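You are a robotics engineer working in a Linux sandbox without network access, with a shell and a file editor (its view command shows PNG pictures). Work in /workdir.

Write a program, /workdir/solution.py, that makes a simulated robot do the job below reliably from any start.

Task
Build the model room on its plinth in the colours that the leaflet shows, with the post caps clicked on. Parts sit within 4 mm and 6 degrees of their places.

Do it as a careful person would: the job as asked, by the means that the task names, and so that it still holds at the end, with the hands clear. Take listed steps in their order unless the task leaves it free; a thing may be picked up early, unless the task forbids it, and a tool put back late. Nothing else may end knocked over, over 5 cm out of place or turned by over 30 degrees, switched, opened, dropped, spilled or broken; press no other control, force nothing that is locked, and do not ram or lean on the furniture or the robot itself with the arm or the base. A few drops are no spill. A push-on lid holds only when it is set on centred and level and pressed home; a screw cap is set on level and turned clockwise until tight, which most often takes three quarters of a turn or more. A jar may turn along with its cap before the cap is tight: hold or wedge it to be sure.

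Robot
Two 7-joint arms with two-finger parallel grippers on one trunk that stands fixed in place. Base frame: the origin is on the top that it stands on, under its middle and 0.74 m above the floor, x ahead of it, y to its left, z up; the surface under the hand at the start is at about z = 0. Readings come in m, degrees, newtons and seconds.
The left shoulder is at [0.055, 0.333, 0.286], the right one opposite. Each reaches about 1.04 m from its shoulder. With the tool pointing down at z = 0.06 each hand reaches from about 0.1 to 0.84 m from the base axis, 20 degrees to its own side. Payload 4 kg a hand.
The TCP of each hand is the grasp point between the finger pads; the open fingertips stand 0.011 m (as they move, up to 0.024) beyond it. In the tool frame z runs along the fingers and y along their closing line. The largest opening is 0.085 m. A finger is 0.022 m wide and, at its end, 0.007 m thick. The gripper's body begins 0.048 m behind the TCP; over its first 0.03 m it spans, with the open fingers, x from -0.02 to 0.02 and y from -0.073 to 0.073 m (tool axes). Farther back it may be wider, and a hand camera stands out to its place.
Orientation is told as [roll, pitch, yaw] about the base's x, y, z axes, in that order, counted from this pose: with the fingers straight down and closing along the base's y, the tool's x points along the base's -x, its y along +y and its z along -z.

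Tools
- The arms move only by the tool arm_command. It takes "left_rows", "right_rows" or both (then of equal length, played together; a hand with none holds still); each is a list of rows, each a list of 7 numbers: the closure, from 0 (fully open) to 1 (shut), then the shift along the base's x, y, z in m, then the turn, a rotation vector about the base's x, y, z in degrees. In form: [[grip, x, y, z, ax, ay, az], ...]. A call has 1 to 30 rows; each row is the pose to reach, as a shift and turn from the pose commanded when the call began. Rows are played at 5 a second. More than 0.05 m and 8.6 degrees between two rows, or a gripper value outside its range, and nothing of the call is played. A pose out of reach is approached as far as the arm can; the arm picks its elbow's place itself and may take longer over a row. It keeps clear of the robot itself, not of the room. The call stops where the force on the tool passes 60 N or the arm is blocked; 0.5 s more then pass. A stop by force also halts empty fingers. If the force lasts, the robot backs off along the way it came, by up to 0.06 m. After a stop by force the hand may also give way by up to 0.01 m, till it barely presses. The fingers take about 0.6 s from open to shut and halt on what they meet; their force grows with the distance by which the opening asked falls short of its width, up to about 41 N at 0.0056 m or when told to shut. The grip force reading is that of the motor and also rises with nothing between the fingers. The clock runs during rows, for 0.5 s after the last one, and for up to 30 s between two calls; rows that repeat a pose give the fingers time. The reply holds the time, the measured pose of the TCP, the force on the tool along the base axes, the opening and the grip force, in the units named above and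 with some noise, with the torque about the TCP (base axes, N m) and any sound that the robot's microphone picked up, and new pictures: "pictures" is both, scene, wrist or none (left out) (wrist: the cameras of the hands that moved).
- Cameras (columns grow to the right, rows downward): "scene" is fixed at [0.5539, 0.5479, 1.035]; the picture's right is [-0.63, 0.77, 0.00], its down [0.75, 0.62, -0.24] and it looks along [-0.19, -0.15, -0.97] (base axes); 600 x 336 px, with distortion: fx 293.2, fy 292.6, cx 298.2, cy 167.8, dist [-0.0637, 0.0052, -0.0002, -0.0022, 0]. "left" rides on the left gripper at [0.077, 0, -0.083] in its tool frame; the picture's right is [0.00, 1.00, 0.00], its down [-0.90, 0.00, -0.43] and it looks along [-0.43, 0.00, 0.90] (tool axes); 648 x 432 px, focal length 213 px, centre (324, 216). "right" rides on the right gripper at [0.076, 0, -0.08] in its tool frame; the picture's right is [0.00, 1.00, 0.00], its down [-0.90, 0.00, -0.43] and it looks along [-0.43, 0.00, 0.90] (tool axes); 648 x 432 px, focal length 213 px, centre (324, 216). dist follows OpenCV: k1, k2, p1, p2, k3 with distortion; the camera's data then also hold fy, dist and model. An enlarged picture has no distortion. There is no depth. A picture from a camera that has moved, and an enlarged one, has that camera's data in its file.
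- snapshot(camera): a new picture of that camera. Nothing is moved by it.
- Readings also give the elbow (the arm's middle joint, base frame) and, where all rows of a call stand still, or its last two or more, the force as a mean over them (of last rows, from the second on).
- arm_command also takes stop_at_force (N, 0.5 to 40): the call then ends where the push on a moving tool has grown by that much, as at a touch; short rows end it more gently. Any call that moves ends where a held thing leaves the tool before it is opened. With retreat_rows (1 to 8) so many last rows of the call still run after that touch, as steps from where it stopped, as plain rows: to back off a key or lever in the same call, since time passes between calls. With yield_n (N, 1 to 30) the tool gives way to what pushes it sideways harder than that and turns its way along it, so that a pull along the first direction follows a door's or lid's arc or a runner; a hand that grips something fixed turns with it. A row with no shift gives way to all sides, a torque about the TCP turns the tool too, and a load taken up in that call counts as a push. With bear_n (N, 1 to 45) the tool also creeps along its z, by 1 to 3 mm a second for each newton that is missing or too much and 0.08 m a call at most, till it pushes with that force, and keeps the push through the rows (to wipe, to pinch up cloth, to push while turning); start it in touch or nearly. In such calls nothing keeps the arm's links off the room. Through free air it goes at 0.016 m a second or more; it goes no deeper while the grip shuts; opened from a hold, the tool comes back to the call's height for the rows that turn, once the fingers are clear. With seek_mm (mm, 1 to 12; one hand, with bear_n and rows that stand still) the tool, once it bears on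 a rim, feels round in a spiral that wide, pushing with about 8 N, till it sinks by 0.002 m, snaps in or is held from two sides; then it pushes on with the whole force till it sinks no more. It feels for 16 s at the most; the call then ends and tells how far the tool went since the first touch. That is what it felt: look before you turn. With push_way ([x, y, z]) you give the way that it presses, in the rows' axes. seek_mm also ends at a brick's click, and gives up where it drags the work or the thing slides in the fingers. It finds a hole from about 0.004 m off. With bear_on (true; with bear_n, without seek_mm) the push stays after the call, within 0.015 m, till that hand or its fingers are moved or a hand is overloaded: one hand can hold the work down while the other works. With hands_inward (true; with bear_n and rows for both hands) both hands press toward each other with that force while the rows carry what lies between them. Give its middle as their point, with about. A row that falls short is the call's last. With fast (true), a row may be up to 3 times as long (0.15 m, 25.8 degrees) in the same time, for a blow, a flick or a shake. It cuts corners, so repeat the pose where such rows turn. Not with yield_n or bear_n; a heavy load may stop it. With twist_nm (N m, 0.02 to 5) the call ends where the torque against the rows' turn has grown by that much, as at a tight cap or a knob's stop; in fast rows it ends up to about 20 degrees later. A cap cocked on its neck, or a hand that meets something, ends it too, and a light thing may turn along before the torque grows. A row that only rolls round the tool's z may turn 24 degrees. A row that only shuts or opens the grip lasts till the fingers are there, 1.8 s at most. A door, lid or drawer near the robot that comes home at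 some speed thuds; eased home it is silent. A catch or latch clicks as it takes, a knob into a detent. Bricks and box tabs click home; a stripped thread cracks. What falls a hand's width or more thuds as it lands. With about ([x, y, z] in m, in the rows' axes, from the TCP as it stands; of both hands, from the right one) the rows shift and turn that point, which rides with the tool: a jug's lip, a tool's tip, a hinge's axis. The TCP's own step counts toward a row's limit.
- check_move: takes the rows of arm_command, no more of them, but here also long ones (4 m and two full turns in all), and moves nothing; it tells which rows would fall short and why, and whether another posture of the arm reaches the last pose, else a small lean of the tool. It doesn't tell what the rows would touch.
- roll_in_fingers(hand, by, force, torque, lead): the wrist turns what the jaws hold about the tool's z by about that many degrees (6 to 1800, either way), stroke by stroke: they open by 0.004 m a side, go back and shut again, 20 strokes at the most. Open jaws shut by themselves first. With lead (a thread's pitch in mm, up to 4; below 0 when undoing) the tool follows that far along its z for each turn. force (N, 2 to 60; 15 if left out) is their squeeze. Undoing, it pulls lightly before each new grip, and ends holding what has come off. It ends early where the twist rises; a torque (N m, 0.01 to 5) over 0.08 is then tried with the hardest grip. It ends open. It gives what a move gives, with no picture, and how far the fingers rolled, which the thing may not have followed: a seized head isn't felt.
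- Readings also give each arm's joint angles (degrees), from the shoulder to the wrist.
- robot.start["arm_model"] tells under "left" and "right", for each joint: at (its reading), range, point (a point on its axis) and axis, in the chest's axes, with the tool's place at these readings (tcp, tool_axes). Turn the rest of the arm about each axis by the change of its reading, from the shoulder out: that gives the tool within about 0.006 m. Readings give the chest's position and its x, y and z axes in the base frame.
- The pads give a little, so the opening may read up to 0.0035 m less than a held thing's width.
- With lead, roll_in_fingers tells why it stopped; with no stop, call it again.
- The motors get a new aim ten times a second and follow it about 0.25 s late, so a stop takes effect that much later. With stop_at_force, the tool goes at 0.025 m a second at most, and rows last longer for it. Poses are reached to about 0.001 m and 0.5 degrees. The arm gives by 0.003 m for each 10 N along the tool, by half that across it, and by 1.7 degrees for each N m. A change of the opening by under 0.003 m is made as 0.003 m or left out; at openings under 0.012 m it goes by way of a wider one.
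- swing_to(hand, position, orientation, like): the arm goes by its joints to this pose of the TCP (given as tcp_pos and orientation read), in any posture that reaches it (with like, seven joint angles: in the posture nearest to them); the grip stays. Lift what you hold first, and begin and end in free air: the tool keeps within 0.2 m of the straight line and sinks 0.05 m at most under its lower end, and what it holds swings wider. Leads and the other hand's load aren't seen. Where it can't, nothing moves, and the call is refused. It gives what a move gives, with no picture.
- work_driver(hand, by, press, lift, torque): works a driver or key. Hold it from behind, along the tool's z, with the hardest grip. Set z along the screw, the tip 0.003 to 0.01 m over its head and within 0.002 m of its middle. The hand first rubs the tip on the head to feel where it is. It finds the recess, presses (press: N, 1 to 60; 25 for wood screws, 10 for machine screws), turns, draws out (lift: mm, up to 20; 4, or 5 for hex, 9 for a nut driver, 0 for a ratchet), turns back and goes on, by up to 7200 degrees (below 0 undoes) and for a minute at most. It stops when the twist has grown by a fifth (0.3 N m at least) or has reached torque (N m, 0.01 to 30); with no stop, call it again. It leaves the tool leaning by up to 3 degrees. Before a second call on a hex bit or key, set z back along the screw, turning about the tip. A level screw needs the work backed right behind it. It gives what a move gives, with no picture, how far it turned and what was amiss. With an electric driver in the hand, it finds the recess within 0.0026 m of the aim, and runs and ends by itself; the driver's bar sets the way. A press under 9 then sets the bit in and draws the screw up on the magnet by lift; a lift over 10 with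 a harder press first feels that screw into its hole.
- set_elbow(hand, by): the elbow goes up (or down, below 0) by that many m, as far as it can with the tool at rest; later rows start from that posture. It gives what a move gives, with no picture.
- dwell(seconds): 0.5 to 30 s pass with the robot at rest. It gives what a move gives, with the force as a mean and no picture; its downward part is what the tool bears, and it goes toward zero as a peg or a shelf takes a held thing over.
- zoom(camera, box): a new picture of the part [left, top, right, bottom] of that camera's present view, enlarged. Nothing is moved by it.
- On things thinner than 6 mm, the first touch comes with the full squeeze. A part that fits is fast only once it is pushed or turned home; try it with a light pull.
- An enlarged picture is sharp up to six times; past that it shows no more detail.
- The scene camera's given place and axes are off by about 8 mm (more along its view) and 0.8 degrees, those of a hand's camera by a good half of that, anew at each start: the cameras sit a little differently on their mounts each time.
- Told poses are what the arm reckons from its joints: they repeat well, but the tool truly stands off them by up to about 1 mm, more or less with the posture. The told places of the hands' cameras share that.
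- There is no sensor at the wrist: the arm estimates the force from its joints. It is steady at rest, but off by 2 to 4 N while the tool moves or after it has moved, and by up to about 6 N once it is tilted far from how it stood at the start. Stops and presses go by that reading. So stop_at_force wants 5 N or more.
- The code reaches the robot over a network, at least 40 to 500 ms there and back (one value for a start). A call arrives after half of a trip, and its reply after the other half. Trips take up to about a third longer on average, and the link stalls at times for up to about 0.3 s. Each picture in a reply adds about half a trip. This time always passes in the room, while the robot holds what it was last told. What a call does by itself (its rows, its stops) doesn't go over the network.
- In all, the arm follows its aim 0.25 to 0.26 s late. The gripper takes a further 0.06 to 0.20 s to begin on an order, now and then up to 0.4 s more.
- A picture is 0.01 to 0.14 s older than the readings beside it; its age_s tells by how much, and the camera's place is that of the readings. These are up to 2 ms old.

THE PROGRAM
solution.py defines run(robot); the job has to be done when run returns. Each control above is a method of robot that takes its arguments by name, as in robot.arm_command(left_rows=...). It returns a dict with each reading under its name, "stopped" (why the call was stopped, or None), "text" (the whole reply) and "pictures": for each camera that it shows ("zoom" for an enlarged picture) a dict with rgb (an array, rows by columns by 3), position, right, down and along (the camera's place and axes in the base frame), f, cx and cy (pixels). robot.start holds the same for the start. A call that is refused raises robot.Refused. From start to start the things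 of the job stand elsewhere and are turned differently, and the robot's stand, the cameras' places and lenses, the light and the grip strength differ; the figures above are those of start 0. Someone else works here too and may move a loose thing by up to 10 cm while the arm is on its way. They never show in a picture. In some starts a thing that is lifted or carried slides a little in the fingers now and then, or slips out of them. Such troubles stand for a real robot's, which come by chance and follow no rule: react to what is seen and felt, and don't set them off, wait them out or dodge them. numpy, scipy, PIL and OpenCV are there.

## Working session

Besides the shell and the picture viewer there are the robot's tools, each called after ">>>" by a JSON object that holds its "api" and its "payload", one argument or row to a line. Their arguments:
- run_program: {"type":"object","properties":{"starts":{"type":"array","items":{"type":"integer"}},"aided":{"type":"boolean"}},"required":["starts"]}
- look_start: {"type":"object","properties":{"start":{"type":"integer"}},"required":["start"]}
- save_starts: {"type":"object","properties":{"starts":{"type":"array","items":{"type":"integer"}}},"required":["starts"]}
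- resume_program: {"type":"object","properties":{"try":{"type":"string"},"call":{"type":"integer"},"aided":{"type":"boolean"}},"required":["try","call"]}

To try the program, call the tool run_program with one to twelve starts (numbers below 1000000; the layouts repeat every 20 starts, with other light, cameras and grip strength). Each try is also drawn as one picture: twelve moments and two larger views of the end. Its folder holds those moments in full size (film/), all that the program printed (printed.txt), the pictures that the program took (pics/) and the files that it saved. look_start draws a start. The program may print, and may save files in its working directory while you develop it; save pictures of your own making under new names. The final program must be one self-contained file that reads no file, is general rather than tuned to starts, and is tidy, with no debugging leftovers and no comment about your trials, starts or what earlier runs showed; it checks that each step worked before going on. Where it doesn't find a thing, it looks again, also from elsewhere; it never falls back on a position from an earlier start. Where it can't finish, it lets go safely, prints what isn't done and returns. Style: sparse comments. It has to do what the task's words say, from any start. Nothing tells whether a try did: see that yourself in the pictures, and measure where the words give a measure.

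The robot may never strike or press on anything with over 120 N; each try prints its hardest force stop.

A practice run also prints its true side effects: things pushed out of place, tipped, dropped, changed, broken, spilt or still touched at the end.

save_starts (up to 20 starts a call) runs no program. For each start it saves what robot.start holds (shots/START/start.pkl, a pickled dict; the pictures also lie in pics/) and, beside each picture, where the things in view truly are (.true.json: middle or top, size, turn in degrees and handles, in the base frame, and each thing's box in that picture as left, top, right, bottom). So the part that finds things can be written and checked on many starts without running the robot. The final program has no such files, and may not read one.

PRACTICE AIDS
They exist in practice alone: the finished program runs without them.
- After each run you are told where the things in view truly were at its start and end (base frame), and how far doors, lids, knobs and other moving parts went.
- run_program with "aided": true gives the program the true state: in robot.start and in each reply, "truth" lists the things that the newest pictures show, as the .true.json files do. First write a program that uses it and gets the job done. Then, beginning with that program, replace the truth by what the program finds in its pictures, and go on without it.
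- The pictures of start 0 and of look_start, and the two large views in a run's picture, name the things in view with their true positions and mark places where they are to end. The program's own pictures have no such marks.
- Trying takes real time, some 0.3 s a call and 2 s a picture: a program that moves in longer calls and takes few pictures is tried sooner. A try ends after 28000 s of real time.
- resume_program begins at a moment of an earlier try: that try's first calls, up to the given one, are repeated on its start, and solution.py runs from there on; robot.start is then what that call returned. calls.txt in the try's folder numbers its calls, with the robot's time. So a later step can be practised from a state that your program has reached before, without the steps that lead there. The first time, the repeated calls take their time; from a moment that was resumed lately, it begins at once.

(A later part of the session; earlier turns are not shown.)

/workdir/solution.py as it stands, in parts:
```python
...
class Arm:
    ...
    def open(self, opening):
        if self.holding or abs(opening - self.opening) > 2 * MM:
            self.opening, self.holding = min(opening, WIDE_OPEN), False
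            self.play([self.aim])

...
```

View /workdir/runs/056_start426/film.png

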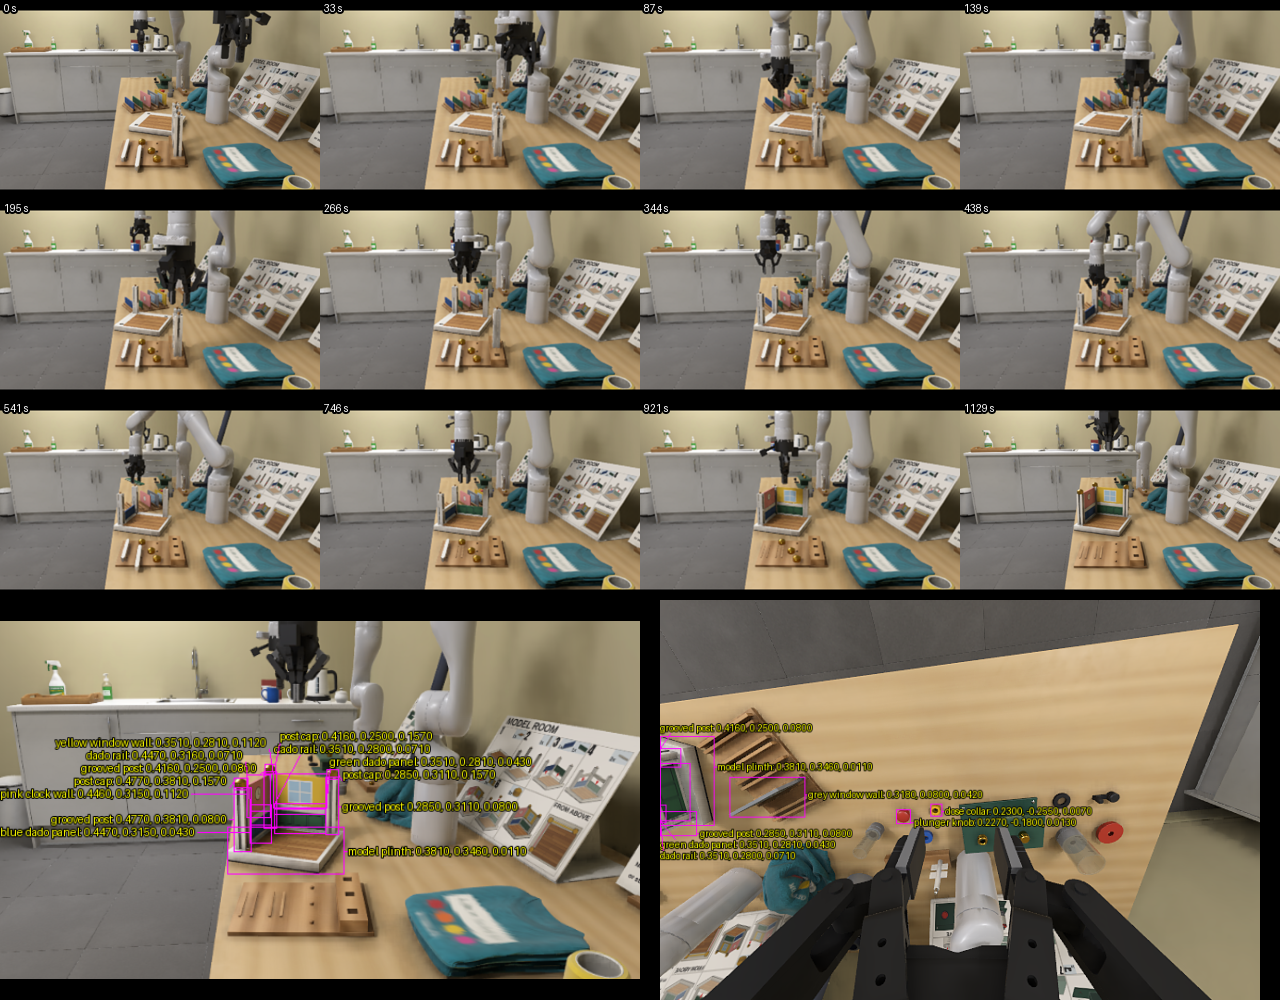

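>>> {"api": "run_program", "payload": {
  "starts": [432,433,434,435,436,437,438,439,441,453,456,458],
  "aided": false
}}

```text
start 432: the program ran to its end; ended at 923 s after 460 calls; force stops 0; side effects: none; picture: runs/057_start432/film.png
truly, at the start (base frame, m): model plinth middle [0.33, 0.376, 0.011], turned 90.0 degrees; grooved post middle [0.28, 0.536, 0.085], turned 90.0 degrees; grooved post middle [0.28, 0.59, 0.085], turned 90.0 degrees; grooved post middle [0.28, 0.644, 0.085], turned 90.0 degrees; green dado panel middle [0.362, 0.08, 0.029], turned 58.0 degrees; blue dado panel middle [0.399, 0.056, 0.029], turned 58.0 degrees; dado rail middle [0.395, 0.59, 0.015], turned 90.0 degrees; dado rail middle [0.458, 0.514, 0.015], turned 83.0 degrees; yellow window wall middle [0.249, 0.149, 0.042], turned 58.0 degrees; pink clock wall middle [0.324, 0.103, 0.042], turned 58.0 degrees; post cap middle [0.34, 0.534, 0.017], turned 90.0 degrees; post cap middle [0.34, 0.59, 0.017], turned 90.0 degrees; post cap middle [0.237, 0.57, 0.009], turned 110.0 degrees; grey window wall middle [0.287, 0.126, 0.042], turned 58.0 degrees; wall panel rack middle [0.324, 0.103, 0.01], turned 58.0 degrees; post rack middle [0.355, 0.59, 0.014], turned 90.0 degrees
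truly, at the end (base frame, m): model plinth middle [0.379, 0.315, 0.011], turned 87.0 degrees; grooved post middle [0.448, 0.239, 0.08], turned 88.0 degrees; grooved post middle [0.31, 0.39, 0.08], turned 87.0 degrees; grooved post middle [0.304, 0.246, 0.08], turned 87.0 degrees; green dado panel middle [0.307, 0.318, 0.043], turned 87.0 degrees; blue dado panel middle [0.376, 0.243, 0.043], turned -3.0 degrees; dado rail middle [0.307, 0.318, 0.071], turned 87.0 degrees; dado rail middle [0.375, 0.243, 0.071], turned 177.0 degrees; yellow window wall middle [0.307, 0.318, 0.112], turned 87.0 degrees; pink clock wall middle [0.376, 0.242, 0.112], turned 177.0 degrees; post cap middle [0.304, 0.246, 0.157], turned -152.0 degrees; post cap middle [0.31, 0.39, 0.157], turned 178.0 degrees; post cap middle [0.448, 0.239, 0.157], turned -74.0 degrees; dose collar middle [0.23, -0.255, 0.007], turned 90.0 degrees; grey window wall middle [0.287, 0.126, 0.042], turned 58.0 degrees; plunger knob middle [0.227, -0.18, 0.013], turned 90.0 degrees
The model room is built.

start 433: the program ran to its end; ended at 1057 s after 484 calls; force stops 0; side effects: none; picture: runs/057_start433/film.png
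truly, at the start (base frame, m): model plinth middle [0.342, 0.341, 0.011], turned 88.0 degrees; grooved post middle [0.28, 0.536, 0.085], turned 90.0 degrees; grooved post middle [0.28, 0.59, 0.085], turned 90.0 degrees; grooved post middle [0.28, 0.644, 0.085], turned 90.0 degrees; green dado panel middle [0.39, 0.107, 0.029], turned 90.0 degrees; blue dado panel middle [0.434, 0.107, 0.029], turned 90.0 degrees; dado rail middle [0.395, 0.497, 0.007], turned 180.0 degrees; dado rail middle [0.478, 0.674, 0.006], turned 85.0 degrees; yellow window wall middle [0.258, 0.107, 0.042], turned 90.0 degrees; pink clock wall middle [0.346, 0.107, 0.042], turned 90.0 degrees; post cap middle [0.34, 0.534, 0.017], turned 90.0 degrees; post cap middle [0.473, 0.567, 0.009], turned 137.0 degrees; post cap middle [0.34, 0.646, 0.017], turned 90.0 degrees; grey window wall middle [0.302, 0.107, 0.042], turned 90.0 degrees; wall panel rack middle [0.346, 0.107, 0.01], turned 90.0 degrees; pump barrel middle [0.19, -0.1, 0.048], turned 90.0 degrees
truly, at the end (base frame, m): model plinth middle [0.379, 0.34, 0.011], turned 88.0 degrees; grooved post middle [0.304, 0.271, 0.08], turned -93.0 degrees; grooved post middle [0.448, 0.265, 0.08], turned 178.0 degrees; grooved post middle [0.31, 0.415, 0.08], turned 88.0 degrees; green dado panel middle [0.307, 0.343, 0.043], turned 88.0 degrees; blue dado panel middle [0.376, 0.269, 0.043], turned 178.0 degrees; dado rail middle [0.307, 0.343, 0.071], turned -92.0 degrees; dado rail middle [0.376, 0.268, 0.071], turned -2.0 degrees; yellow window wall middle [0.308, 0.344, 0.112], turned -92.0 degrees; pink clock wall middle [0.376, 0.269, 0.112], turned 178.0 degrees; post cap middle [0.31, 0.415, 0.157], turned -168.0 degrees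; post cap middle [0.448, 0.265, 0.157], turned 135.0 degrees; post cap middle [0.304, 0.271, 0.157], turned 163.0 degrees; dose collar middle [0.23, -0.255, 0.007], turned 90.0 degrees; grey window wall middle [0.302, 0.107, 0.042], turned 90.0 degrees; plunger knob middle [0.227, -0.18, 0.013], turned 90.0 degrees
The model room is built.

start 434: the program ran to its end; ended at 1315 s after 541 calls; force stops 0; side effects: none; picture: runs/057_start434/film.png
truly, at the start (base frame, m): model plinth middle [0.397, 0.373, 0.011], turned 86.0 degrees; grooved post middle [0.28, 0.536, 0.085], turned 90.0 degrees; grooved post middle [0.28, 0.59, 0.085], turned 90.0 degrees; grooved post middle [0.28, 0.644, 0.085], turned 90.0 degrees; green dado panel middle [0.372, 0.101, 0.029], turned 82.0 degrees; blue dado panel middle [0.416, 0.095, 0.029], turned 82.0 degrees; dado rail middle [0.395, 0.59, 0.015], turned 90.0 degrees; dado rail middle [0.44, 0.59, 0.015], turned 90.0 degrees; yellow window wall middle [0.241, 0.119, 0.042], turned 82.0 degrees; pink clock wall middle [0.328, 0.107, 0.042], turned 82.0 degrees; post cap middle [0.353, 0.655, 0.017], turned -64.0 degrees; post cap middle [0.24, 0.526, 0.013], turned -97.0 degrees; post cap middle [0.359, 0.587, 0.017], turned 161.0 degrees; grey window wall middle [0.285, 0.113, 0.042], turned 82.0 degrees; wall panel rack middle [0.328, 0.107, 0.01], turned 82.0 degrees; pump barrel middle [0.19, -0.1, 0.048], turned 90.0 degrees
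truly, at the end (base frame, m): model plinth middle [0.396, 0.374, 0.011], turned 86.0 degrees; grooved post middle [0.463, 0.297, 0.08], turned 86.0 degrees; grooved post middle [0.319, 0.307, 0.08], turned 86.0 degrees; grooved post middle [0.329, 0.451, 0.08], turned 176.0 degrees; green dado panel middle [0.325, 0.379, 0.043], turned -94.0 degrees; blue dado panel middle [0.391, 0.302, 0.043], turned 176.0 degrees; dado rail middle [0.325, 0.38, 0.071], turned -94.0 degrees; dado rail middle [0.391, 0.302, 0.071], turned -4.0 degrees; yellow window wall middle [0.325, 0.379, 0.112], turned -94.0 degrees; pink clock wall middle [0.391, 0.302, 0.112], turned 176.0 degrees; post cap middle [0.319, 0.307, 0.157], turned 140.0 degrees; post cap middle [0.463, 0.297, 0.157], turned 46.0 degrees; post cap middle [0.329, 0.451, 0.157], turned -68.0 degrees; dose collar middle [0.23, -0.255, 0.007], turned 90.0 degrees; grey window wall middle [0.285, 0.113, 0.042], turned 82.0 degrees; plunger knob middle [0.227, -0.18, 0.013], turned 90.0 degrees
post 3: the part slipped out of the fingers
post 3: the post is not in its place
The model room is built.

start 435: the program ran to its end; ended at 943 s after 466 calls; force stops 0; side effects: none; picture: runs/057_start435/film.png
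truly, at the start (base frame, m): model plinth middle [0.263, 0.347, 0.011], turned 11.0 degrees; grooved post middle [0.28, 0.536, 0.085], turned 90.0 degrees; grooved post middle [0.28, 0.59, 0.085], turned 90.0 degrees; grooved post middle [0.28, 0.644, 0.085], turned 90.0 degrees; green dado panel middle [0.367, 0.103, 0.029], turned 72.0 degrees; blue dado panel middle [0.409, 0.089, 0.029], turned 72.0 degrees; dado rail middle [0.395, 0.59, 0.015], turned 90.0 degrees; dado rail middle [0.44, 0.59, 0.015], turned 90.0 degrees; yellow window wall middle [0.242, 0.143, 0.042], turned 72.0 degrees; pink clock wall middle [0.325, 0.116, 0.042], turned 72.0 degrees; post cap middle [0.34, 0.534, 0.017], turned 90.0 degrees; post cap middle [0.34, 0.59, 0.017], turned 90.0 degrees; post cap middle [0.271, 0.497, 0.009], turned 93.0 degrees; post rack middle [0.355, 0.59, 0.014], turned 90.0 degrees; grey window wall middle [0.284, 0.13, 0.042], turned 72.0 degrees; wall panel rack middle [0.325, 0.116, 0.01], turned 72.0 degrees
truly, at the end (base frame, m): model plinth middle [0.375, 0.324, 0.011], turned 11.0 degrees; grooved post middle [0.291, 0.381, 0.08], turned 11.0 degrees; grooved post middle [0.432, 0.409, 0.08], turned -79.0 degrees; grooved post middle [0.318, 0.24, 0.08], turned 11.0 degrees; green dado panel middle [0.362, 0.395, 0.043], turned -169.0 degrees; blue dado panel middle [0.305, 0.311, 0.043], turned 101.0 degrees; dado rail middle [0.305, 0.311, 0.071], turned -79.0 degrees; dado rail middle [0.362, 0.395, 0.071], turned 11.0 degrees; yellow window wall middle [0.361, 0.394, 0.112], turned -169.0 degrees; pink clock wall middle [0.305, 0.311, 0.112], turned 101.0 degrees; post cap middle [0.291, 0.381, 0.157], turned 41.0 degrees; post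 cap middle [0.432, 0.409, 0.157], turned 101.0 degrees; post cap middle [0.318, 0.24, 0.157], turned -62.0 degrees; dose collar middle [0.23, -0.255, 0.007], turned 90.0 degrees; grey window wall middle [0.283, 0.13, 0.042], turned 72.0 degrees; plunger knob middle [0.227, -0.18, 0.013], turned 90.0 degrees
The model room is built.

start 436: the program ran to its end; ended at 1636 s after 658 calls; force stops 0; side effects: none; picture: runs/057_start436/film.png
truly, at the start (base frame, m): model plinth middle [0.29, 0.358, 0.011], turned -177.0 degrees; grooved post middle [0.28, 0.536, 0.085], turned 90.0 degrees; grooved post middle [0.28, 0.59, 0.085], turned 90.0 degrees; grooved post middle [0.28, 0.644, 0.085], turned 90.0 degrees; green dado panel middle [0.396, 0.062, 0.029], turned 86.0 degrees; blue dado panel middle [0.44, 0.059, 0.029], turned 86.0 degrees; dado rail middle [0.395, 0.59, 0.015], turned 90.0 degrees; dado rail middle [0.48, 0.616, 0.006], turned 97.0 degrees; yellow window wall middle [0.265, 0.071, 0.042], turned 86.0 degrees; pink clock wall middle [0.353, 0.065, 0.042], turned 86.0 degrees; post cap middle [0.366, 0.479, 0.01], turned 9.0 degrees; post cap middle [0.338, 0.556, 0.017], turned 94.0 degrees; post cap middle [0.469, 0.506, 0.013], turned 4.0 degrees; grey window wall middle [0.309, 0.068, 0.042], turned 86.0 degrees; wall panel rack middle [0.353, 0.065, 0.01], turned 86.0 degrees; pump barrel middle [0.19, -0.1, 0.048], turned 90.0 degrees
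truly, at the end (base frame, m): model plinth middle [0.343, 0.34, 0.011], turned -178.0 degrees; grooved post middle [0.418, 0.27, 0.08], turned 92.0 degrees; grooved post middle [0.273, 0.265, 0.08], turned 2.0 degrees; grooved post middle [0.413, 0.414, 0.08], turned 2.0 degrees; green dado panel middle [0.346, 0.267, 0.043], turned -178.0 degrees; blue dado panel middle [0.415, 0.342, 0.043], turned -88.0 degrees; dado rail middle [0.415, 0.341, 0.071], turned -88.0 degrees; dado rail middle [0.346, 0.267, 0.071], turned 2.0 degrees; yellow window wall middle [0.346, 0.267, 0.112], turned -178.0 degrees; pink clock wall middle [0.415, 0.342, 0.112], turned 92.0 degrees; post cap middle [0.413, 0.414, 0.157], turned 162.0 degrees; post cap middle [0.418, 0.27, 0.157], turned -174.0 degrees; post cap middle [0.273, 0.265, 0.157], turned -164.0 degrees; dose collar middle [0.23, -0.255, 0.007], turned 90.0 degrees; plunger knob middle [0.227, -0.18, 0.013], turned 90.0 degrees; grey window wall middle [0.309, 0.068, 0.042], turned 86.0 degrees
pink clock wall: the part slipped out of the fingers
post cap 1: the part slipped out of the fingers
post cap 1: the cap is not in its place
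post cap 3: the cap cannot be set down
The model room is built.

start 437: the program ran to its end; ended at 910 s after 487 calls; force stops 0; side effects: none; picture: runs/057_start437/film.png
truly, at the start (base frame, m): model plinth middle [0.341, 0.36, 0.011], turned -155.0 degrees; grooved post middle [0.28, 0.536, 0.085], turned 90.0 degrees; grooved post middle [0.28, 0.59, 0.085], turned 90.0 degrees; grooved post middle [0.28, 0.644, 0.085], turned 90.0 degrees; green dado panel middle [0.406, 0.075, 0.029], turned 93.0 degrees; blue dado panel middle [0.45, 0.077, 0.029], turned 93.0 degrees; dado rail middle [0.395, 0.59, 0.015], turned 90.0 degrees; dado rail middle [0.44, 0.59, 0.015], turned 90.0 degrees; yellow window wall middle [0.274, 0.068, 0.042], turned 93.0 degrees; pink clock wall middle [0.362, 0.072, 0.042], turned 93.0 degrees; post cap middle [0.324, 0.546, 0.017], turned 32.0 degrees; post cap middle [0.358, 0.601, 0.017], turned -135.0 degrees; post cap middle [0.34, 0.646, 0.017], turned 90.0 degrees; grey window wall middle [0.318, 0.07, 0.042], turned 93.0 degrees; folded teal t-shirt middle [0.12, 0.725, 0.031], turned 91.0 degrees; wall panel rack middle [0.362, 0.072, 0.01], turned 93.0 degrees
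truly, at the end (base frame, m): model plinth middle [0.341, 0.359, 0.011], turned -155.0 degrees; grooved post middle [0.376, 0.455, 0.08], turned -155.0 degrees; grooved post middle [0.437, 0.324, 0.08], turned 25.0 degrees; grooved post middle [0.306, 0.264, 0.08], turned 115.0 degrees; green dado panel middle [0.372, 0.294, 0.043], turned -155.0 degrees; blue dado panel middle [0.407, 0.39, 0.043], turned -65.0 degrees; dado rail middle [0.407, 0.39, 0.071], turned -65.0 degrees; dado rail middle [0.372, 0.294, 0.071], turned 25.0 degrees; yellow window wall middle [0.372, 0.294, 0.112], turned -155.0 degrees; pink clock wall middle [0.406, 0.39, 0.112], turned 115.0 degrees; post cap middle [0.306, 0.264, 0.157], turned -124.0 degrees; post cap middle [0.376, 0.455, 0.157], turned 10.0 degrees; post cap middle [0.437, 0.324, 0.157], turned 145.0 degrees; dose collar middle [0.23, -0.255, 0.007], turned 90.0 degrees; plunger knob middle [0.227, -0.18, 0.013], turned 90.0 degrees; grey window wall middle [0.318, 0.07, 0.042], turned 93.0 degrees
The model room is built.

start 438: the program ran to its end; ended at 944 s after 468 calls; force stops 0; side effects: none; picture: runs/057_start438/film.png
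truly, at the start (base frame, m): model plinth middle [0.231, 0.378, 0.011], turned 96.0 degrees; grooved post middle [0.28, 0.536, 0.085], turned 90.0 degrees; grooved post middle [0.28, 0.59, 0.085], turned 90.0 degrees; grooved post middle [0.28, 0.644, 0.085], turned 90.0 degrees; green dado panel middle [0.38, 0.076, 0.029], turned 64.0 degrees; blue dado panel middle [0.419, 0.057, 0.029], turned 64.0 degrees; dado rail middle [0.439, 0.496, 0.007], turned 3.0 degrees; dado rail middle [0.426, 0.675, 0.014], turned -148.0 degrees; yellow window wall middle [0.261, 0.134, 0.042], turned 64.0 degrees; pink clock wall middle [0.34, 0.095, 0.042], turned 64.0 degrees; post cap middle [0.236, 0.517, 0.009], turned -178.0 degrees; post cap middle [0.473, 0.536, 0.012], turned -2.0 degrees; post cap middle [0.34, 0.515, 0.017], turned -138.0 degrees; grey window wall middle [0.301, 0.115, 0.042], turned 64.0 degrees; wall panel rack middle [0.34, 0.095, 0.01], turned 64.0 degrees; pump barrel middle [0.19, -0.1, 0.048], turned 90.0 degrees
truly, at the end (base frame, m): model plinth middle [0.385, 0.345, 0.011], turned 95.0 degrees; grooved post middle [0.319, 0.267, 0.08], turned 95.0 degrees; grooved post middle [0.463, 0.279, 0.08], turned 95.0 degrees; grooved post middle [0.308, 0.41, 0.08], turned -85.0 degrees; green dado panel middle [0.313, 0.339, 0.043], turned 95.0 degrees; blue dado panel middle [0.391, 0.273, 0.043], turned -175.0 degrees; dado rail middle [0.391, 0.273, 0.071], turned 4.0 degrees; dado rail middle [0.314, 0.338, 0.071], turned -85.0 degrees; yellow window wall middle [0.313, 0.338, 0.112], turned 95.0 degrees; pink clock wall middle [0.391, 0.272, 0.112], turned -175.0 degrees; post cap middle [0.463, 0.279, 0.157], turned 172.0 degrees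; post cap middle [0.308, 0.41, 0.157], turned -86.0 degrees; post cap middle [0.319, 0.267, 0.157], turned -148.0 degrees; dose collar middle [0.23, -0.255, 0.007], turned 90.0 degrees; grey window wall middle [0.3, 0.115, 0.042], turned 64.0 degrees; plunger knob middle [0.227, -0.18, 0.013], turned 90.0 degrees
The model room is built.

start 439: the program ran to its end; ended at 980 s after 473 calls; force stops 0; side effects: none; picture: runs/057_start439/film.png
truly, at the start (base frame, m): model plinth middle [0.316, 0.354, 0.011], turned -83.0 degrees; grooved post middle [0.287, 0.544, 0.085], turned 85.0 degrees; grooved post middle [0.292, 0.598, 0.085], turned 85.0 degrees; grooved post middle [0.297, 0.652, 0.085], turned 85.0 degrees; green dado panel middle [0.382, 0.115, 0.029], turned 93.0 degrees; blue dado panel middle [0.426, 0.117, 0.029], turned 93.0 degrees; dado rail middle [0.406, 0.587, 0.015], turned 85.0 degrees; dado rail middle [0.467, 0.673, 0.014], turned 77.0 degrees; yellow window wall middle [0.25, 0.108, 0.042], turned 93.0 degrees; pink clock wall middle [0.338, 0.113, 0.042], turned 93.0 degrees; post cap middle [0.371, 0.582, 0.017], turned 98.0 degrees; post cap middle [0.24, 0.546, 0.009], turned 117.0 degrees; post cap middle [0.362, 0.52, 0.017], turned 54.0 degrees; grey window wall middle [0.294, 0.111, 0.042], turned 93.0 degrees; wall panel rack middle [0.338, 0.113, 0.01], turned 93.0 degrees; pump barrel middle [0.19, -0.1, 0.048], turned 90.0 degrees
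truly, at the end (base frame, m): model plinth middle [0.336, 0.358, 0.011], turned -83.0 degrees; grooved post middle [0.398, 0.438, 0.08], turned 7.0 degrees; grooved post middle [0.255, 0.42, 0.08], turned 97.0 degrees; grooved post middle [0.416, 0.295, 0.08], turned -83.0 degrees; green dado panel middle [0.408, 0.367, 0.043], turned 97.0 degrees; blue dado panel middle [0.327, 0.429, 0.043], turned -173.0 degrees; dado rail middle [0.326, 0.429, 0.071], turned 8.0 degrees; dado rail middle [0.407, 0.367, 0.071], turned -83.0 degrees; yellow window wall middle [0.407, 0.368, 0.112], turned -83.0 degrees; pink clock wall middle [0.327, 0.43, 0.112], turned -173.0 degrees; post cap middle [0.416, 0.295, 0.157], turned -28.0 degrees; post cap middle [0.255, 0.42, 0.157], turned 124.0 degrees; post cap middle [0.398, 0.438, 0.157], turned 91.0 degrees; dose collar middle [0.23, -0.255, 0.007], turned 90.0 degrees; grey window wall middle [0.294, 0.111, 0.042], turned 93.0 degrees; plunger knob middle [0.227, -0.18, 0.013], turned 90.0 degrees
The model room is built.

start 441: the program ran to its end; ended at 1089 s after 501 calls; force stops 0; side effects: none; picture: runs/057_start441/film.png
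truly, at the start (base frame, m): model plinth middle [0.246, 0.408, 0.011], turned -180.0 degrees; grooved post middle [0.17, 0.214, 0.085], turned -90.0 degrees; grooved post middle [0.17, 0.16, 0.085], turned -90.0 degrees; grooved post middle [0.17, 0.106, 0.085], turned -90.0 degrees; green dado panel middle [0.031, 0.638, 0.029], turned -86.0 degrees; blue dado panel middle [-0.013, 0.635, 0.029], turned -86.0 degrees; dado rail middle [0.055, 0.16, 0.015], turned -90.0 degrees; yellow window wall middle [0.162, 0.647, 0.042], turned -86.0 degrees; pink clock wall middle [0.074, 0.641, 0.042], turned -86.0 degrees; post cap middle [0.096, 0.072, 0.013], turned 15.0 degrees; teal t-shirt middle [0.383, 0.6, 0.032], its own corners (two of the hem, then the upper outer ends) [[0.304, 0.595, 0.001], [0.376, 0.604, 0.001], [0.432, 0.501, 0.001], [0.328, 0.676, 0.001]], the middle of its top edge [0.467, 0.577, 0.005], 20% lying open; folded teal t-shirt middle [0.33, 0.025, 0.031], turned -89.0 degrees; leaflet middle [0.647, 0.355, 0.133], turned -92.0 degrees; folded teal t-shirt middle [0.34, 0.029, 0.01], turned -91.0 degrees; roller sleeve middle [0.325, -0.175, 0.051], turned -90.0 degrees; roller cage middle [0.235, -0.22, 0.024], turned -90.0 degrees
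truly, at the end (base frame, m): model plinth middle [0.347, 0.381, 0.011], turned 178.0 degrees; grooved post middle [0.273, 0.311, 0.08], turned -2.0 degrees; grooved post middle [0.422, 0.45, 0.08], turned -92.0 degrees; grooved post middle [0.417, 0.306, 0.08], turned -2.0 degrees; green dado panel middle [0.345, 0.309, 0.043], turned 178.0 degrees; blue dado panel middle [0.42, 0.379, 0.043], turned -92.0 degrees; dado rail middle [0.42, 0.378, 0.071], turned -92.0 degrees; dado rail middle [0.345, 0.309, 0.071], turned -2.0 degrees; yellow window wall middle [0.346, 0.308, 0.112], turned 178.0 degrees; pink clock wall middle [0.42, 0.378, 0.112], turned 88.0 degrees; post cap middle [0.417, 0.306, 0.157], turned -107.0 degrees; post cap middle [0.422, 0.45, 0.157], turned 63.0 degrees; post cap middle [0.273, 0.311, 0.157], turned -30.0 degrees; roller frame middle [0.362, -0.39, 0.093], turned 0.0 degrees; roller sleeve middle [0.325, -0.175, 0.051], turned -90.0 degrees; flanged roller hub middle [0.305, -0.29, 0.009], turned -90.0 degrees
The model room is built.

start 453: the program ran to its end; ended at 1097 s after 543 calls; force stops 0; side effects: none; picture: runs/057_start453/film.png
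truly, at the start (base frame, m): model plinth middle [0.342, 0.341, 0.011], turned 88.0 degrees; grooved post middle [0.28, 0.536, 0.085], turned 90.0 degrees; grooved post middle [0.28, 0.59, 0.085], turned 90.0 degrees; grooved post middle [0.28, 0.644, 0.085], turned 90.0 degrees; green dado panel middle [0.39, 0.107, 0.029], turned 90.0 degrees; blue dado panel middle [0.434, 0.107, 0.029], turned 90.0 degrees; dado rail middle [0.395, 0.497, 0.007], turned 180.0 degrees; dado rail middle [0.479, 0.673, 0.006], turned 85.0 degrees; yellow window wall middle [0.258, 0.106, 0.042], turned 90.0 degrees; pink clock wall middle [0.346, 0.107, 0.042], turned 90.0 degrees; post cap middle [0.34, 0.534, 0.017], turned 90.0 degrees; post cap middle [0.473, 0.567, 0.009], turned 137.0 degrees; post cap middle [0.34, 0.646, 0.017], turned 90.0 degrees; grey window wall middle [0.302, 0.107, 0.042], turned 90.0 degrees; wall panel rack middle [0.346, 0.107, 0.01], turned 90.0 degrees; post rack middle [0.355, 0.59, 0.014], turned 90.0 degrees
truly, at the end (base frame, m): model plinth middle [0.38, 0.336, 0.011], turned 89.0 degrees; grooved post middle [0.307, 0.265, 0.08], turned -91.0 degrees; grooved post middle [0.309, 0.41, 0.08], turned -91.0 degrees; grooved post middle [0.451, 0.263, 0.08], turned -1.0 degrees; green dado panel middle [0.308, 0.337, 0.043], turned -91.0 degrees; blue dado panel middle [0.379, 0.264, 0.043], turned -1.0 degrees; dado rail middle [0.308, 0.338, 0.071], turned 89.0 degrees; dado rail middle [0.379, 0.264, 0.071], turned 179.0 degrees; yellow window wall middle [0.308, 0.337, 0.112], turned -91.0 degrees; pink clock wall middle [0.378, 0.264, 0.112], turned 179.0 degrees; post cap middle [0.309, 0.41, 0.157], turned 14.0 degrees; post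 cap middle [0.451, 0.263, 0.157], turned 41.0 degrees; post cap middle [0.307, 0.265, 0.157], turned -166.0 degrees; dose collar middle [0.23, -0.255, 0.007], turned 90.0 degrees; grey window wall middle [0.302, 0.107, 0.042], turned 90.0 degrees; plunger knob middle [0.227, -0.18, 0.013], turned 90.0 degrees
post 2: the fingers met something beside the post
The model room is built.

start 456: the program ran to its end; ended at 1041 s after 523 calls; force stops 0; side effects: none; picture: runs/057_start456/film.png
truly, at the start (base frame, m): model plinth middle [0.29, 0.358, 0.011], turned -177.0 degrees; grooved post middle [0.28, 0.536, 0.085], turned 90.0 degrees; grooved post middle [0.28, 0.59, 0.085], turned 90.0 degrees; grooved post middle [0.28, 0.644, 0.085], turned 90.0 degrees; green dado panel middle [0.396, 0.062, 0.029], turned 86.0 degrees; blue dado panel middle [0.44, 0.059, 0.029], turned 86.0 degrees; dado rail middle [0.395, 0.59, 0.015], turned 90.0 degrees; dado rail middle [0.48, 0.616, 0.006], turned 97.0 degrees; yellow window wall middle [0.265, 0.07, 0.042], turned 86.0 degrees; pink clock wall middle [0.353, 0.065, 0.042], turned 86.0 degrees; post cap middle [0.366, 0.479, 0.01], turned 9.0 degrees; post cap middle [0.338, 0.556, 0.017], turned 94.0 degrees; post cap middle [0.47, 0.506, 0.013], turned 4.0 degrees; grey window wall middle [0.309, 0.068, 0.042], turned 86.0 degrees; wall panel rack middle [0.353, 0.065, 0.01], turned 86.0 degrees; post rack middle [0.355, 0.59, 0.014], turned 90.0 degrees
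truly, at the end (base frame, m): model plinth middle [0.336, 0.336, 0.011], turned -178.0 degrees; grooved post middle [0.41, 0.266, 0.08], turned -88.0 degrees; grooved post middle [0.405, 0.41, 0.08], turned 92.0 degrees; grooved post middle [0.266, 0.262, 0.08], turned 2.0 degrees; green dado panel middle [0.338, 0.264, 0.043], turned -178.0 degrees; blue dado panel middle [0.408, 0.338, 0.043], turned -88.0 degrees; dado rail middle [0.408, 0.337, 0.071], turned -88.0 degrees; dado rail middle [0.338, 0.264, 0.071], turned 2.0 degrees; yellow window wall middle [0.338, 0.264, 0.112], turned -178.0 degrees; pink clock wall middle [0.408, 0.338, 0.112], turned 92.0 degrees; post cap middle [0.41, 0.266, 0.157], turned 139.0 degrees; post cap middle [0.266, 0.262, 0.157], turned 7.0 degrees; post cap middle [0.405, 0.41, 0.157], turned 146.0 degrees; dose collar middle [0.23, -0.255, 0.007], turned 90.0 degrees; plunger knob middle [0.227, -0.18, 0.013], turned 90.0 degrees; grey window wall middle [0.309, 0.068, 0.042], turned 86.0 degrees
The model room is built.

start 458: the program ran to its end; ended at 982 s after 481 calls; force stops 0; side effects: none; picture: runs/057_start458/film.png
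truly, at the start (base frame, m): model plinth middle [0.231, 0.378, 0.011], turned 96.0 degrees; grooved post middle [0.28, 0.536, 0.085], turned 90.0 degrees; grooved post middle [0.28, 0.59, 0.085], turned 90.0 degrees; grooved post middle [0.28, 0.644, 0.085], turned 90.0 degrees; green dado panel middle [0.38, 0.076, 0.029], turned 64.0 degrees; blue dado panel middle [0.419, 0.057, 0.029], turned 64.0 degrees; dado rail middle [0.439, 0.496, 0.007], turned 3.0 degrees; dado rail middle [0.426, 0.675, 0.014], turned -148.0 degrees; yellow window wall middle [0.261, 0.134, 0.042], turned 64.0 degrees; pink clock wall middle [0.34, 0.095, 0.042], turned 64.0 degrees; post cap middle [0.236, 0.517, 0.009], turned -178.0 degrees; post cap middle [0.473, 0.536, 0.012], turned -2.0 degrees; post cap middle [0.34, 0.515, 0.017], turned -138.0 degrees; grey window wall middle [0.301, 0.115, 0.042], turned 64.0 degrees; wall panel rack middle [0.34, 0.095, 0.01], turned 64.0 degrees; pump barrel middle [0.19, -0.1, 0.048], turned 90.0 degrees
truly, at the end (base frame, m): model plinth middle [0.388, 0.357, 0.011], turned 93.0 degrees; grooved post middle [0.32, 0.282, 0.08], turned -177.0 degrees; grooved post middle [0.313, 0.425, 0.08], turned -87.0 degrees; grooved post middle [0.464, 0.288, 0.08], turned 3.0 degrees; green dado panel middle [0.316, 0.354, 0.043], turned -87.0 degrees; blue dado panel middle [0.392, 0.285, 0.043], turned -177.0 degrees; dado rail middle [0.392, 0.285, 0.071], turned 3.0 degrees; dado rail middle [0.317, 0.354, 0.071], turned 93.0 degrees; yellow window wall middle [0.317, 0.353, 0.112], turned -87.0 degrees; pink clock wall middle [0.391, 0.285, 0.112], turned -177.0 degrees; post cap middle [0.464, 0.288, 0.157], turned 170.0 degrees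; post cap middle [0.32, 0.282, 0.157], turned -11.0 degrees; post cap middle [0.313, 0.425, 0.157], turned 104.0 degrees; dose collar middle [0.23, -0.255, 0.007], turned 90.0 degrees; grey window wall middle [0.301, 0.115, 0.042], turned 64.0 degrees; plunger knob middle [0.227, -0.18, 0.013], turned 90.0 degrees
The model room is built.
```

```bash
cd /workdir
cat > dev/measure_end.py <<'E'
import numpy as np
# start: plinth | 3 posts | green, blue | 2 rails | yellow, pink | 3 caps   (x y turn, mm and degrees, as told at the end)
D="""420 376 343 -12|321 429 -102,461 398 -102,290 288 78|391 414 168,305 358 -102|305 359 78,391 414 -12|390 414 168,305 359 78|461 398 0,290 288 0,321 429 0
421 360 375 178|429 300 -92,434 444 -91,285 305 -2|358 303 178,432 372 -92|432 373 -92,357 302 -2|358 302 178,432 372 88|429 300 0,434 444 0,285 305 0
422 382 339 12|438 424 102,297 395 12,327 254 -169|367 409 -168,312 325 102|368 409 12,312 324 -78|368 409 -168,312 325 102|297 395 0,438 424 0,327 254 0
423 373 356 29|401 454 119,346 258 29,275 384 29|338 419 -151,310 321 119|338 419 29,310 322 -61|338 419 -151,311 322 119|275 384 0,346 258 0,401 454 0
424 366 359 -138|468 354 -48,371 461 132,361 258 -138|415 306 -138,420 407 132|415 306 42,420 407 132|414 306 -138,419 407 132|468 354 0,371 461 0,361 258 0
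425 342 316 -178|416 247 92,411 391 -178,273 241 2|344 244 -178,413 319 92|344 244 2,414 318 -88|345 244 -178,414 318 -88|416 247 0,411 391 0,273 241 0
426 381 346 155|416 250 -25,477 381 65,285 311 -24|351 281 155,447 315 -115|447 316 65,351 280 -25|351 281 155,446 315 65|477 381 0,285 311 0,416 250 0
427 365 382 86|298 458 -94,433 305 176,289 314 -4|293 387 86,361 310 177|294 386 86,361 310 -4|294 386 -94,361 310 176|289 314 0,298 458 0,433 305 0
428 345 358 -119|443 386 -29,373 260 -29,317 456 61|408 323 -119,380 421 151|380 421 -29,408 323 -119|408 322 -119,380 421 150|443 386 0,318 456 0,373 260 0
429 366 324 167|452 378 -103,280 270 -13,420 238 77|350 254 167,436 309 -103|436 308 -103,350 254 -13|351 254 167,437 308 -103|280 270 0,452 378 0,420 238 0
430 394 -337 -18|303 -384 72,347 -246 72,484 -290 72|416 -268 162,325 -315 -108|416 -268 -18,326 -315 72|416 -268 162,326 -315 -108|348 -247 0,303 -384 0,484 -290 0
431 396 329 -80|312 387 -169,453 413 -80,480 272 -169|467 342 -79,383 400 -170|467 343 -80,383 401 -170|467 342 -79,383 401 -170|480 272 0,312 387 0,453 413 0
432 379 315 87|448 239 88,310 390 87,304 246 87|307 318 87,376 243 -3|307 318 87,375 243 177|307 318 87,376 242 177|304 246 0,310 390 0,448 239 0
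433 379 340 88|304 271 -93,448 265 178,310 415 88|307 343 88,376 269 178|307 343 -92,376 268 -2|308 344 -92,376 269 178|310 415 0,448 265 0,304 271 0
434 396 374 86|463 297 86,319 307 86,329 451 176|325 379 -94,391 302 176|325 380 -94,391 302 -4|325 379 -94,391 302 176|319 307 0,463 297 0,329 451 0
435 375 324 11|291 381 11,432 409 -79,318 240 11|362 395 -169,305 311 101|305 311 -79,362 395 11|361 394 -169,305 311 101|291 381 0,432 409 0,318 240 0
436 343 340 -178|418 270 92,273 265 2,413 414 2|346 267 -178,415 342 -88|415 341 -88,346 267 2|346 267 -178,415 342 92|413 414 0,418 270 0,273 265 0
437 341 359 -155|376 455 -155,437 324 25,306 264 115|372 294 -155,407 390 -65|407 390 -65,372 294 25|372 294 -155,406 390 115|306 264 0,376 455 0,437 324 0
438 385 345 95|319 267 95,463 279 95,308 410 -85|313 339 95,391 273 -175|391 273 4,314 338 -85|313 338 95,391 272 -175|463 279 0,308 410 0,319 267 0
439 336 358 -83|398 438 7,255 420 97,416 295 -83|408 367 97,327 429 -173|326 429 8,407 367 -83|407 368 -83,327 430 -173|416 295 0,255 420 0,398 438 0
441 347 381 178|273 311 -2,422 450 -92,417 306 -2|345 309 178,420 379 -92|420 378 -92,345 309 -2|346 308 178,420 378 88|417 306 0,422 450 0,273 311 0
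453 380 336 89|307 265 -91,309 410 -91,451 263 -1|308 337 -91,379 264 -1|308 338 89,379 264 179|308 337 -91,378 264 179|309 410 0,451 263 0,307 265 0
456 336 336 -178|410 266 -88,405 410 92,266 262 2|338 264 -178,408 338 -88|408 337 -88,338 264 2|338 264 -178,408 338 92|410 266 0,266 262 0,405 410 0
458 388 357 93|320 282 -177,313 425 -87,464 288 3|316 354 -87,392 285 -177|392 285 3,317 354 93|317 353 -87,391 285 -177|464 288 0,320 282 0,313 425 0"""
S=[(-72,72,0),(72,72,0),(-72,-72,0)]; W=[(0,72,0),(-72,0,90)]; worst=[]
for line in D.split('\n'):
    head,*groups=line.split('|'); n,x,y,a=map(float,head.split()); c,s=np.cos(np.radians(a)),np.sin(np.radians(a)); d=t=0
    for g,places,period,fixed in zip(groups,(S,W,W,W,S),(90,180,180,180,0),(0,1,0,1,0)):
        used=set()
        for i,part in enumerate(g.split(',')):
            px,py,pa=map(float,part.split()); u,v=c*(px-x)+s*(py-y),-s*(px-x)+c*(py-y)
            k=i if fixed else int(np.argmin([np.hypot(u-p[0],v-p[1]) for p in places])); used.add(k)
            d=max(d,np.hypot(u-places[k][0],v-places[k][1]))
            if period: t=max(t,abs((pa-a-places[k][2]+period/2)%period-period/2))
        assert len(used)==len(places)
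    worst.append((d,t)); print(f'{n:.0f}: {d:.1f}mm {t:.0f}deg',end='  ')
print('\nworst',np.max(worst,0).round(1))
E
python3 dev/measure_end.py; echo; cat runs/05[67]_*/printed.txt | sed 's/^.*: //' | sort | uniq -c; grep -l slipped runs/05[67]_*/printed.txt | wc -l; head -3 runs/057_start458/calls.txt | cut -c1-200
```

```text
420: 1.2mm 0deg  421: 1.2mm 1deg  422: 1.1mm 1deg  423: 1.3mm 0deg  424: 1.0mm 0deg  425: 1.1mm 0deg  426: 0.9mm 1deg  427: 1.5mm 1deg  428: 1.1mm 1deg  429: 1.2mm 0deg  430: 1.1mm 0deg  431: 1.5mm 1deg  432: 1.3mm 1deg  433: 1.8mm 1deg  434: 1.3mm 0deg  435: 1.0mm 0deg  436: 1.5mm 0deg  437: 0.9mm 0deg  438: 1.3mm 1deg  439: 1.3mm 1deg  441: 1.8mm 0deg  453: 0.8mm 0deg  456: 1.5mm 0deg  458: 1.2mm 0deg  
worst [1.8 1. ]

     24 The model room is built.
      1 the cap cannot be set down
      2 the cap is not in its place
      1 the cap is not where it was
      1 the dado has shifted too far in the fingers
      1 the dado is not in its place
      1 the fingers met something beside the post
      9 the part slipped out of the fingers
      1 the post is not in its place
6
1 8.0 s arm_command
2 11.7 s arm_command
3 11.8 s snapshot
```

```bash
cd /workdir && cmp solution.py runs/057_start458/solution.py && cmp solution.py runs/056_start420/solution.py && echo "solution.py = the program of both batches"; wc -l solution.py; grep -n "^import\|^from" solution.py; echo "--- leftovers:"; grep -n -i "pickle\|truth\|imwrite\|imread\|np\.load\|_say\|debug\|stress\|todo\|start [0-9]\|trial\|earlier run" solution.py; grep -n "[^._a-z]open(" solution.py; echo "--- prints:"; grep -n "print(" solution.py; echo "--- comments:"; grep -n "#" solution.py | sed 's/^\([0-9]*\):.*# /\1: /' | cut -c1-150; python3 - <<'E'
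import ast,re
src=open('solution.py').read(); tree=ast.parse(src)
names=[n.name for n in ast.walk(tree) if isinstance(n,(ast.FunctionDef,ast.ClassDef))]+[t.id for n in tree.body if isinstance(n,ast.Assign) for tt in n.targets for t in ast.walk(tt) if isinstance(t,ast.Name)]
print('unused:',[n for n in set(names) if not n.startswith('__') and len(re.findall(r'\b'+n+r'\b',src))<2])
E
```

```text
solution.py = the program of both batches
2286 solution.py
2:import collections
3:import contextlib
4:import functools
5:import itertools
7:import cv2
8:import numpy as np
9:from scipy import ndimage
10:from scipy.spatial import cKDTree
11:from scipy.spatial.transform import Rotation
--- leftovers:
1070:    def open(self, opening):
--- prints:
2252:                print(f'{name}: {trouble}')
2286:    print('Not done: ' + ', '.join(missing) if missing else 'The model room is built.')
--- comments:
30: ---------------------------------------------------------------- geometry
199: ---------------------------------------------------------------- the kit and the hand (sizes in mm)
344: The leaflet's steps: what goes where, in the plinth's frame.
386: its foot
389: ---------------------------------------------------------------- pictures
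480: Lowest and highest hue, their tolerance, lowest and highest saturation.
526: ---------------------------------------------------------------- fitting a shape to pictures
528: how much larger or smaller than it is a part may look
695: ---------------------------------------------------------------- finding the plinth
729: ---------------------------------------------------------------- finding the parts
807: the bar may be only one of the ridges beside the groove
870: ---------------------------------------------------------------- the arms
899: In degrees: the bends of elbow and wrist, the last joint, and what is left before the wrist would bend backward.
1144: ---------------------------------------------------------------- choosing how to hold a part
1146: with its ribs, and without
1235: for a part that lies in a corner
1246: a swivel shows only while the camera sees the wall's end face
1358: ---------------------------------------------------------------- looking round the table
1456: tall things stand farther off
1654: ---------------------------------------------------------------- building
1830: the jaws centre it
2086: if they can, the fingertips bear on this part alone
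2206: held by its end, a part is to fall flat
2223: it may have fallen into its place
unused: ['run']
```

View /workdir/runs/057_start436/film.png

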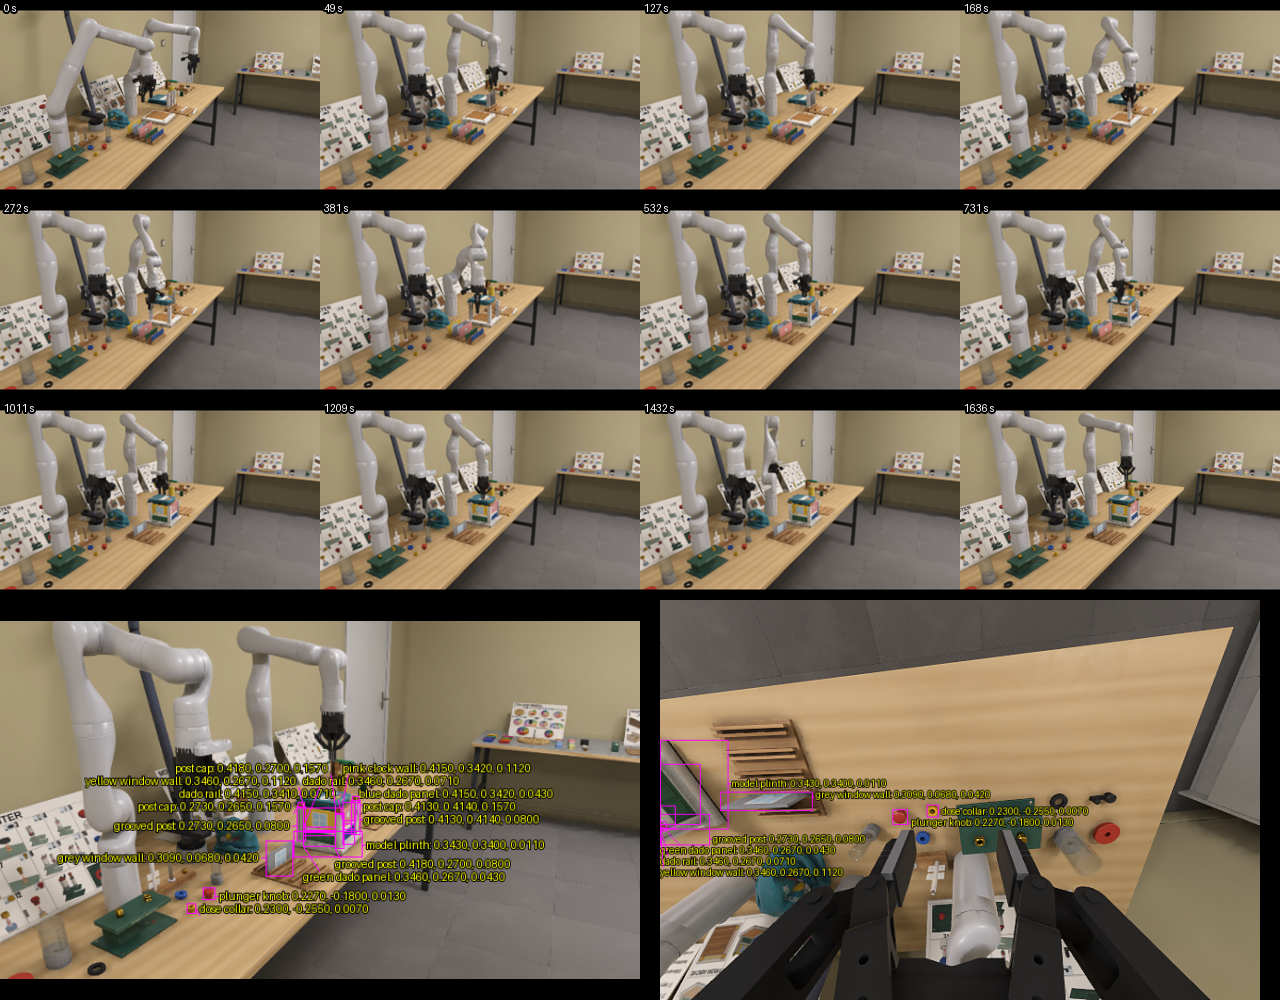

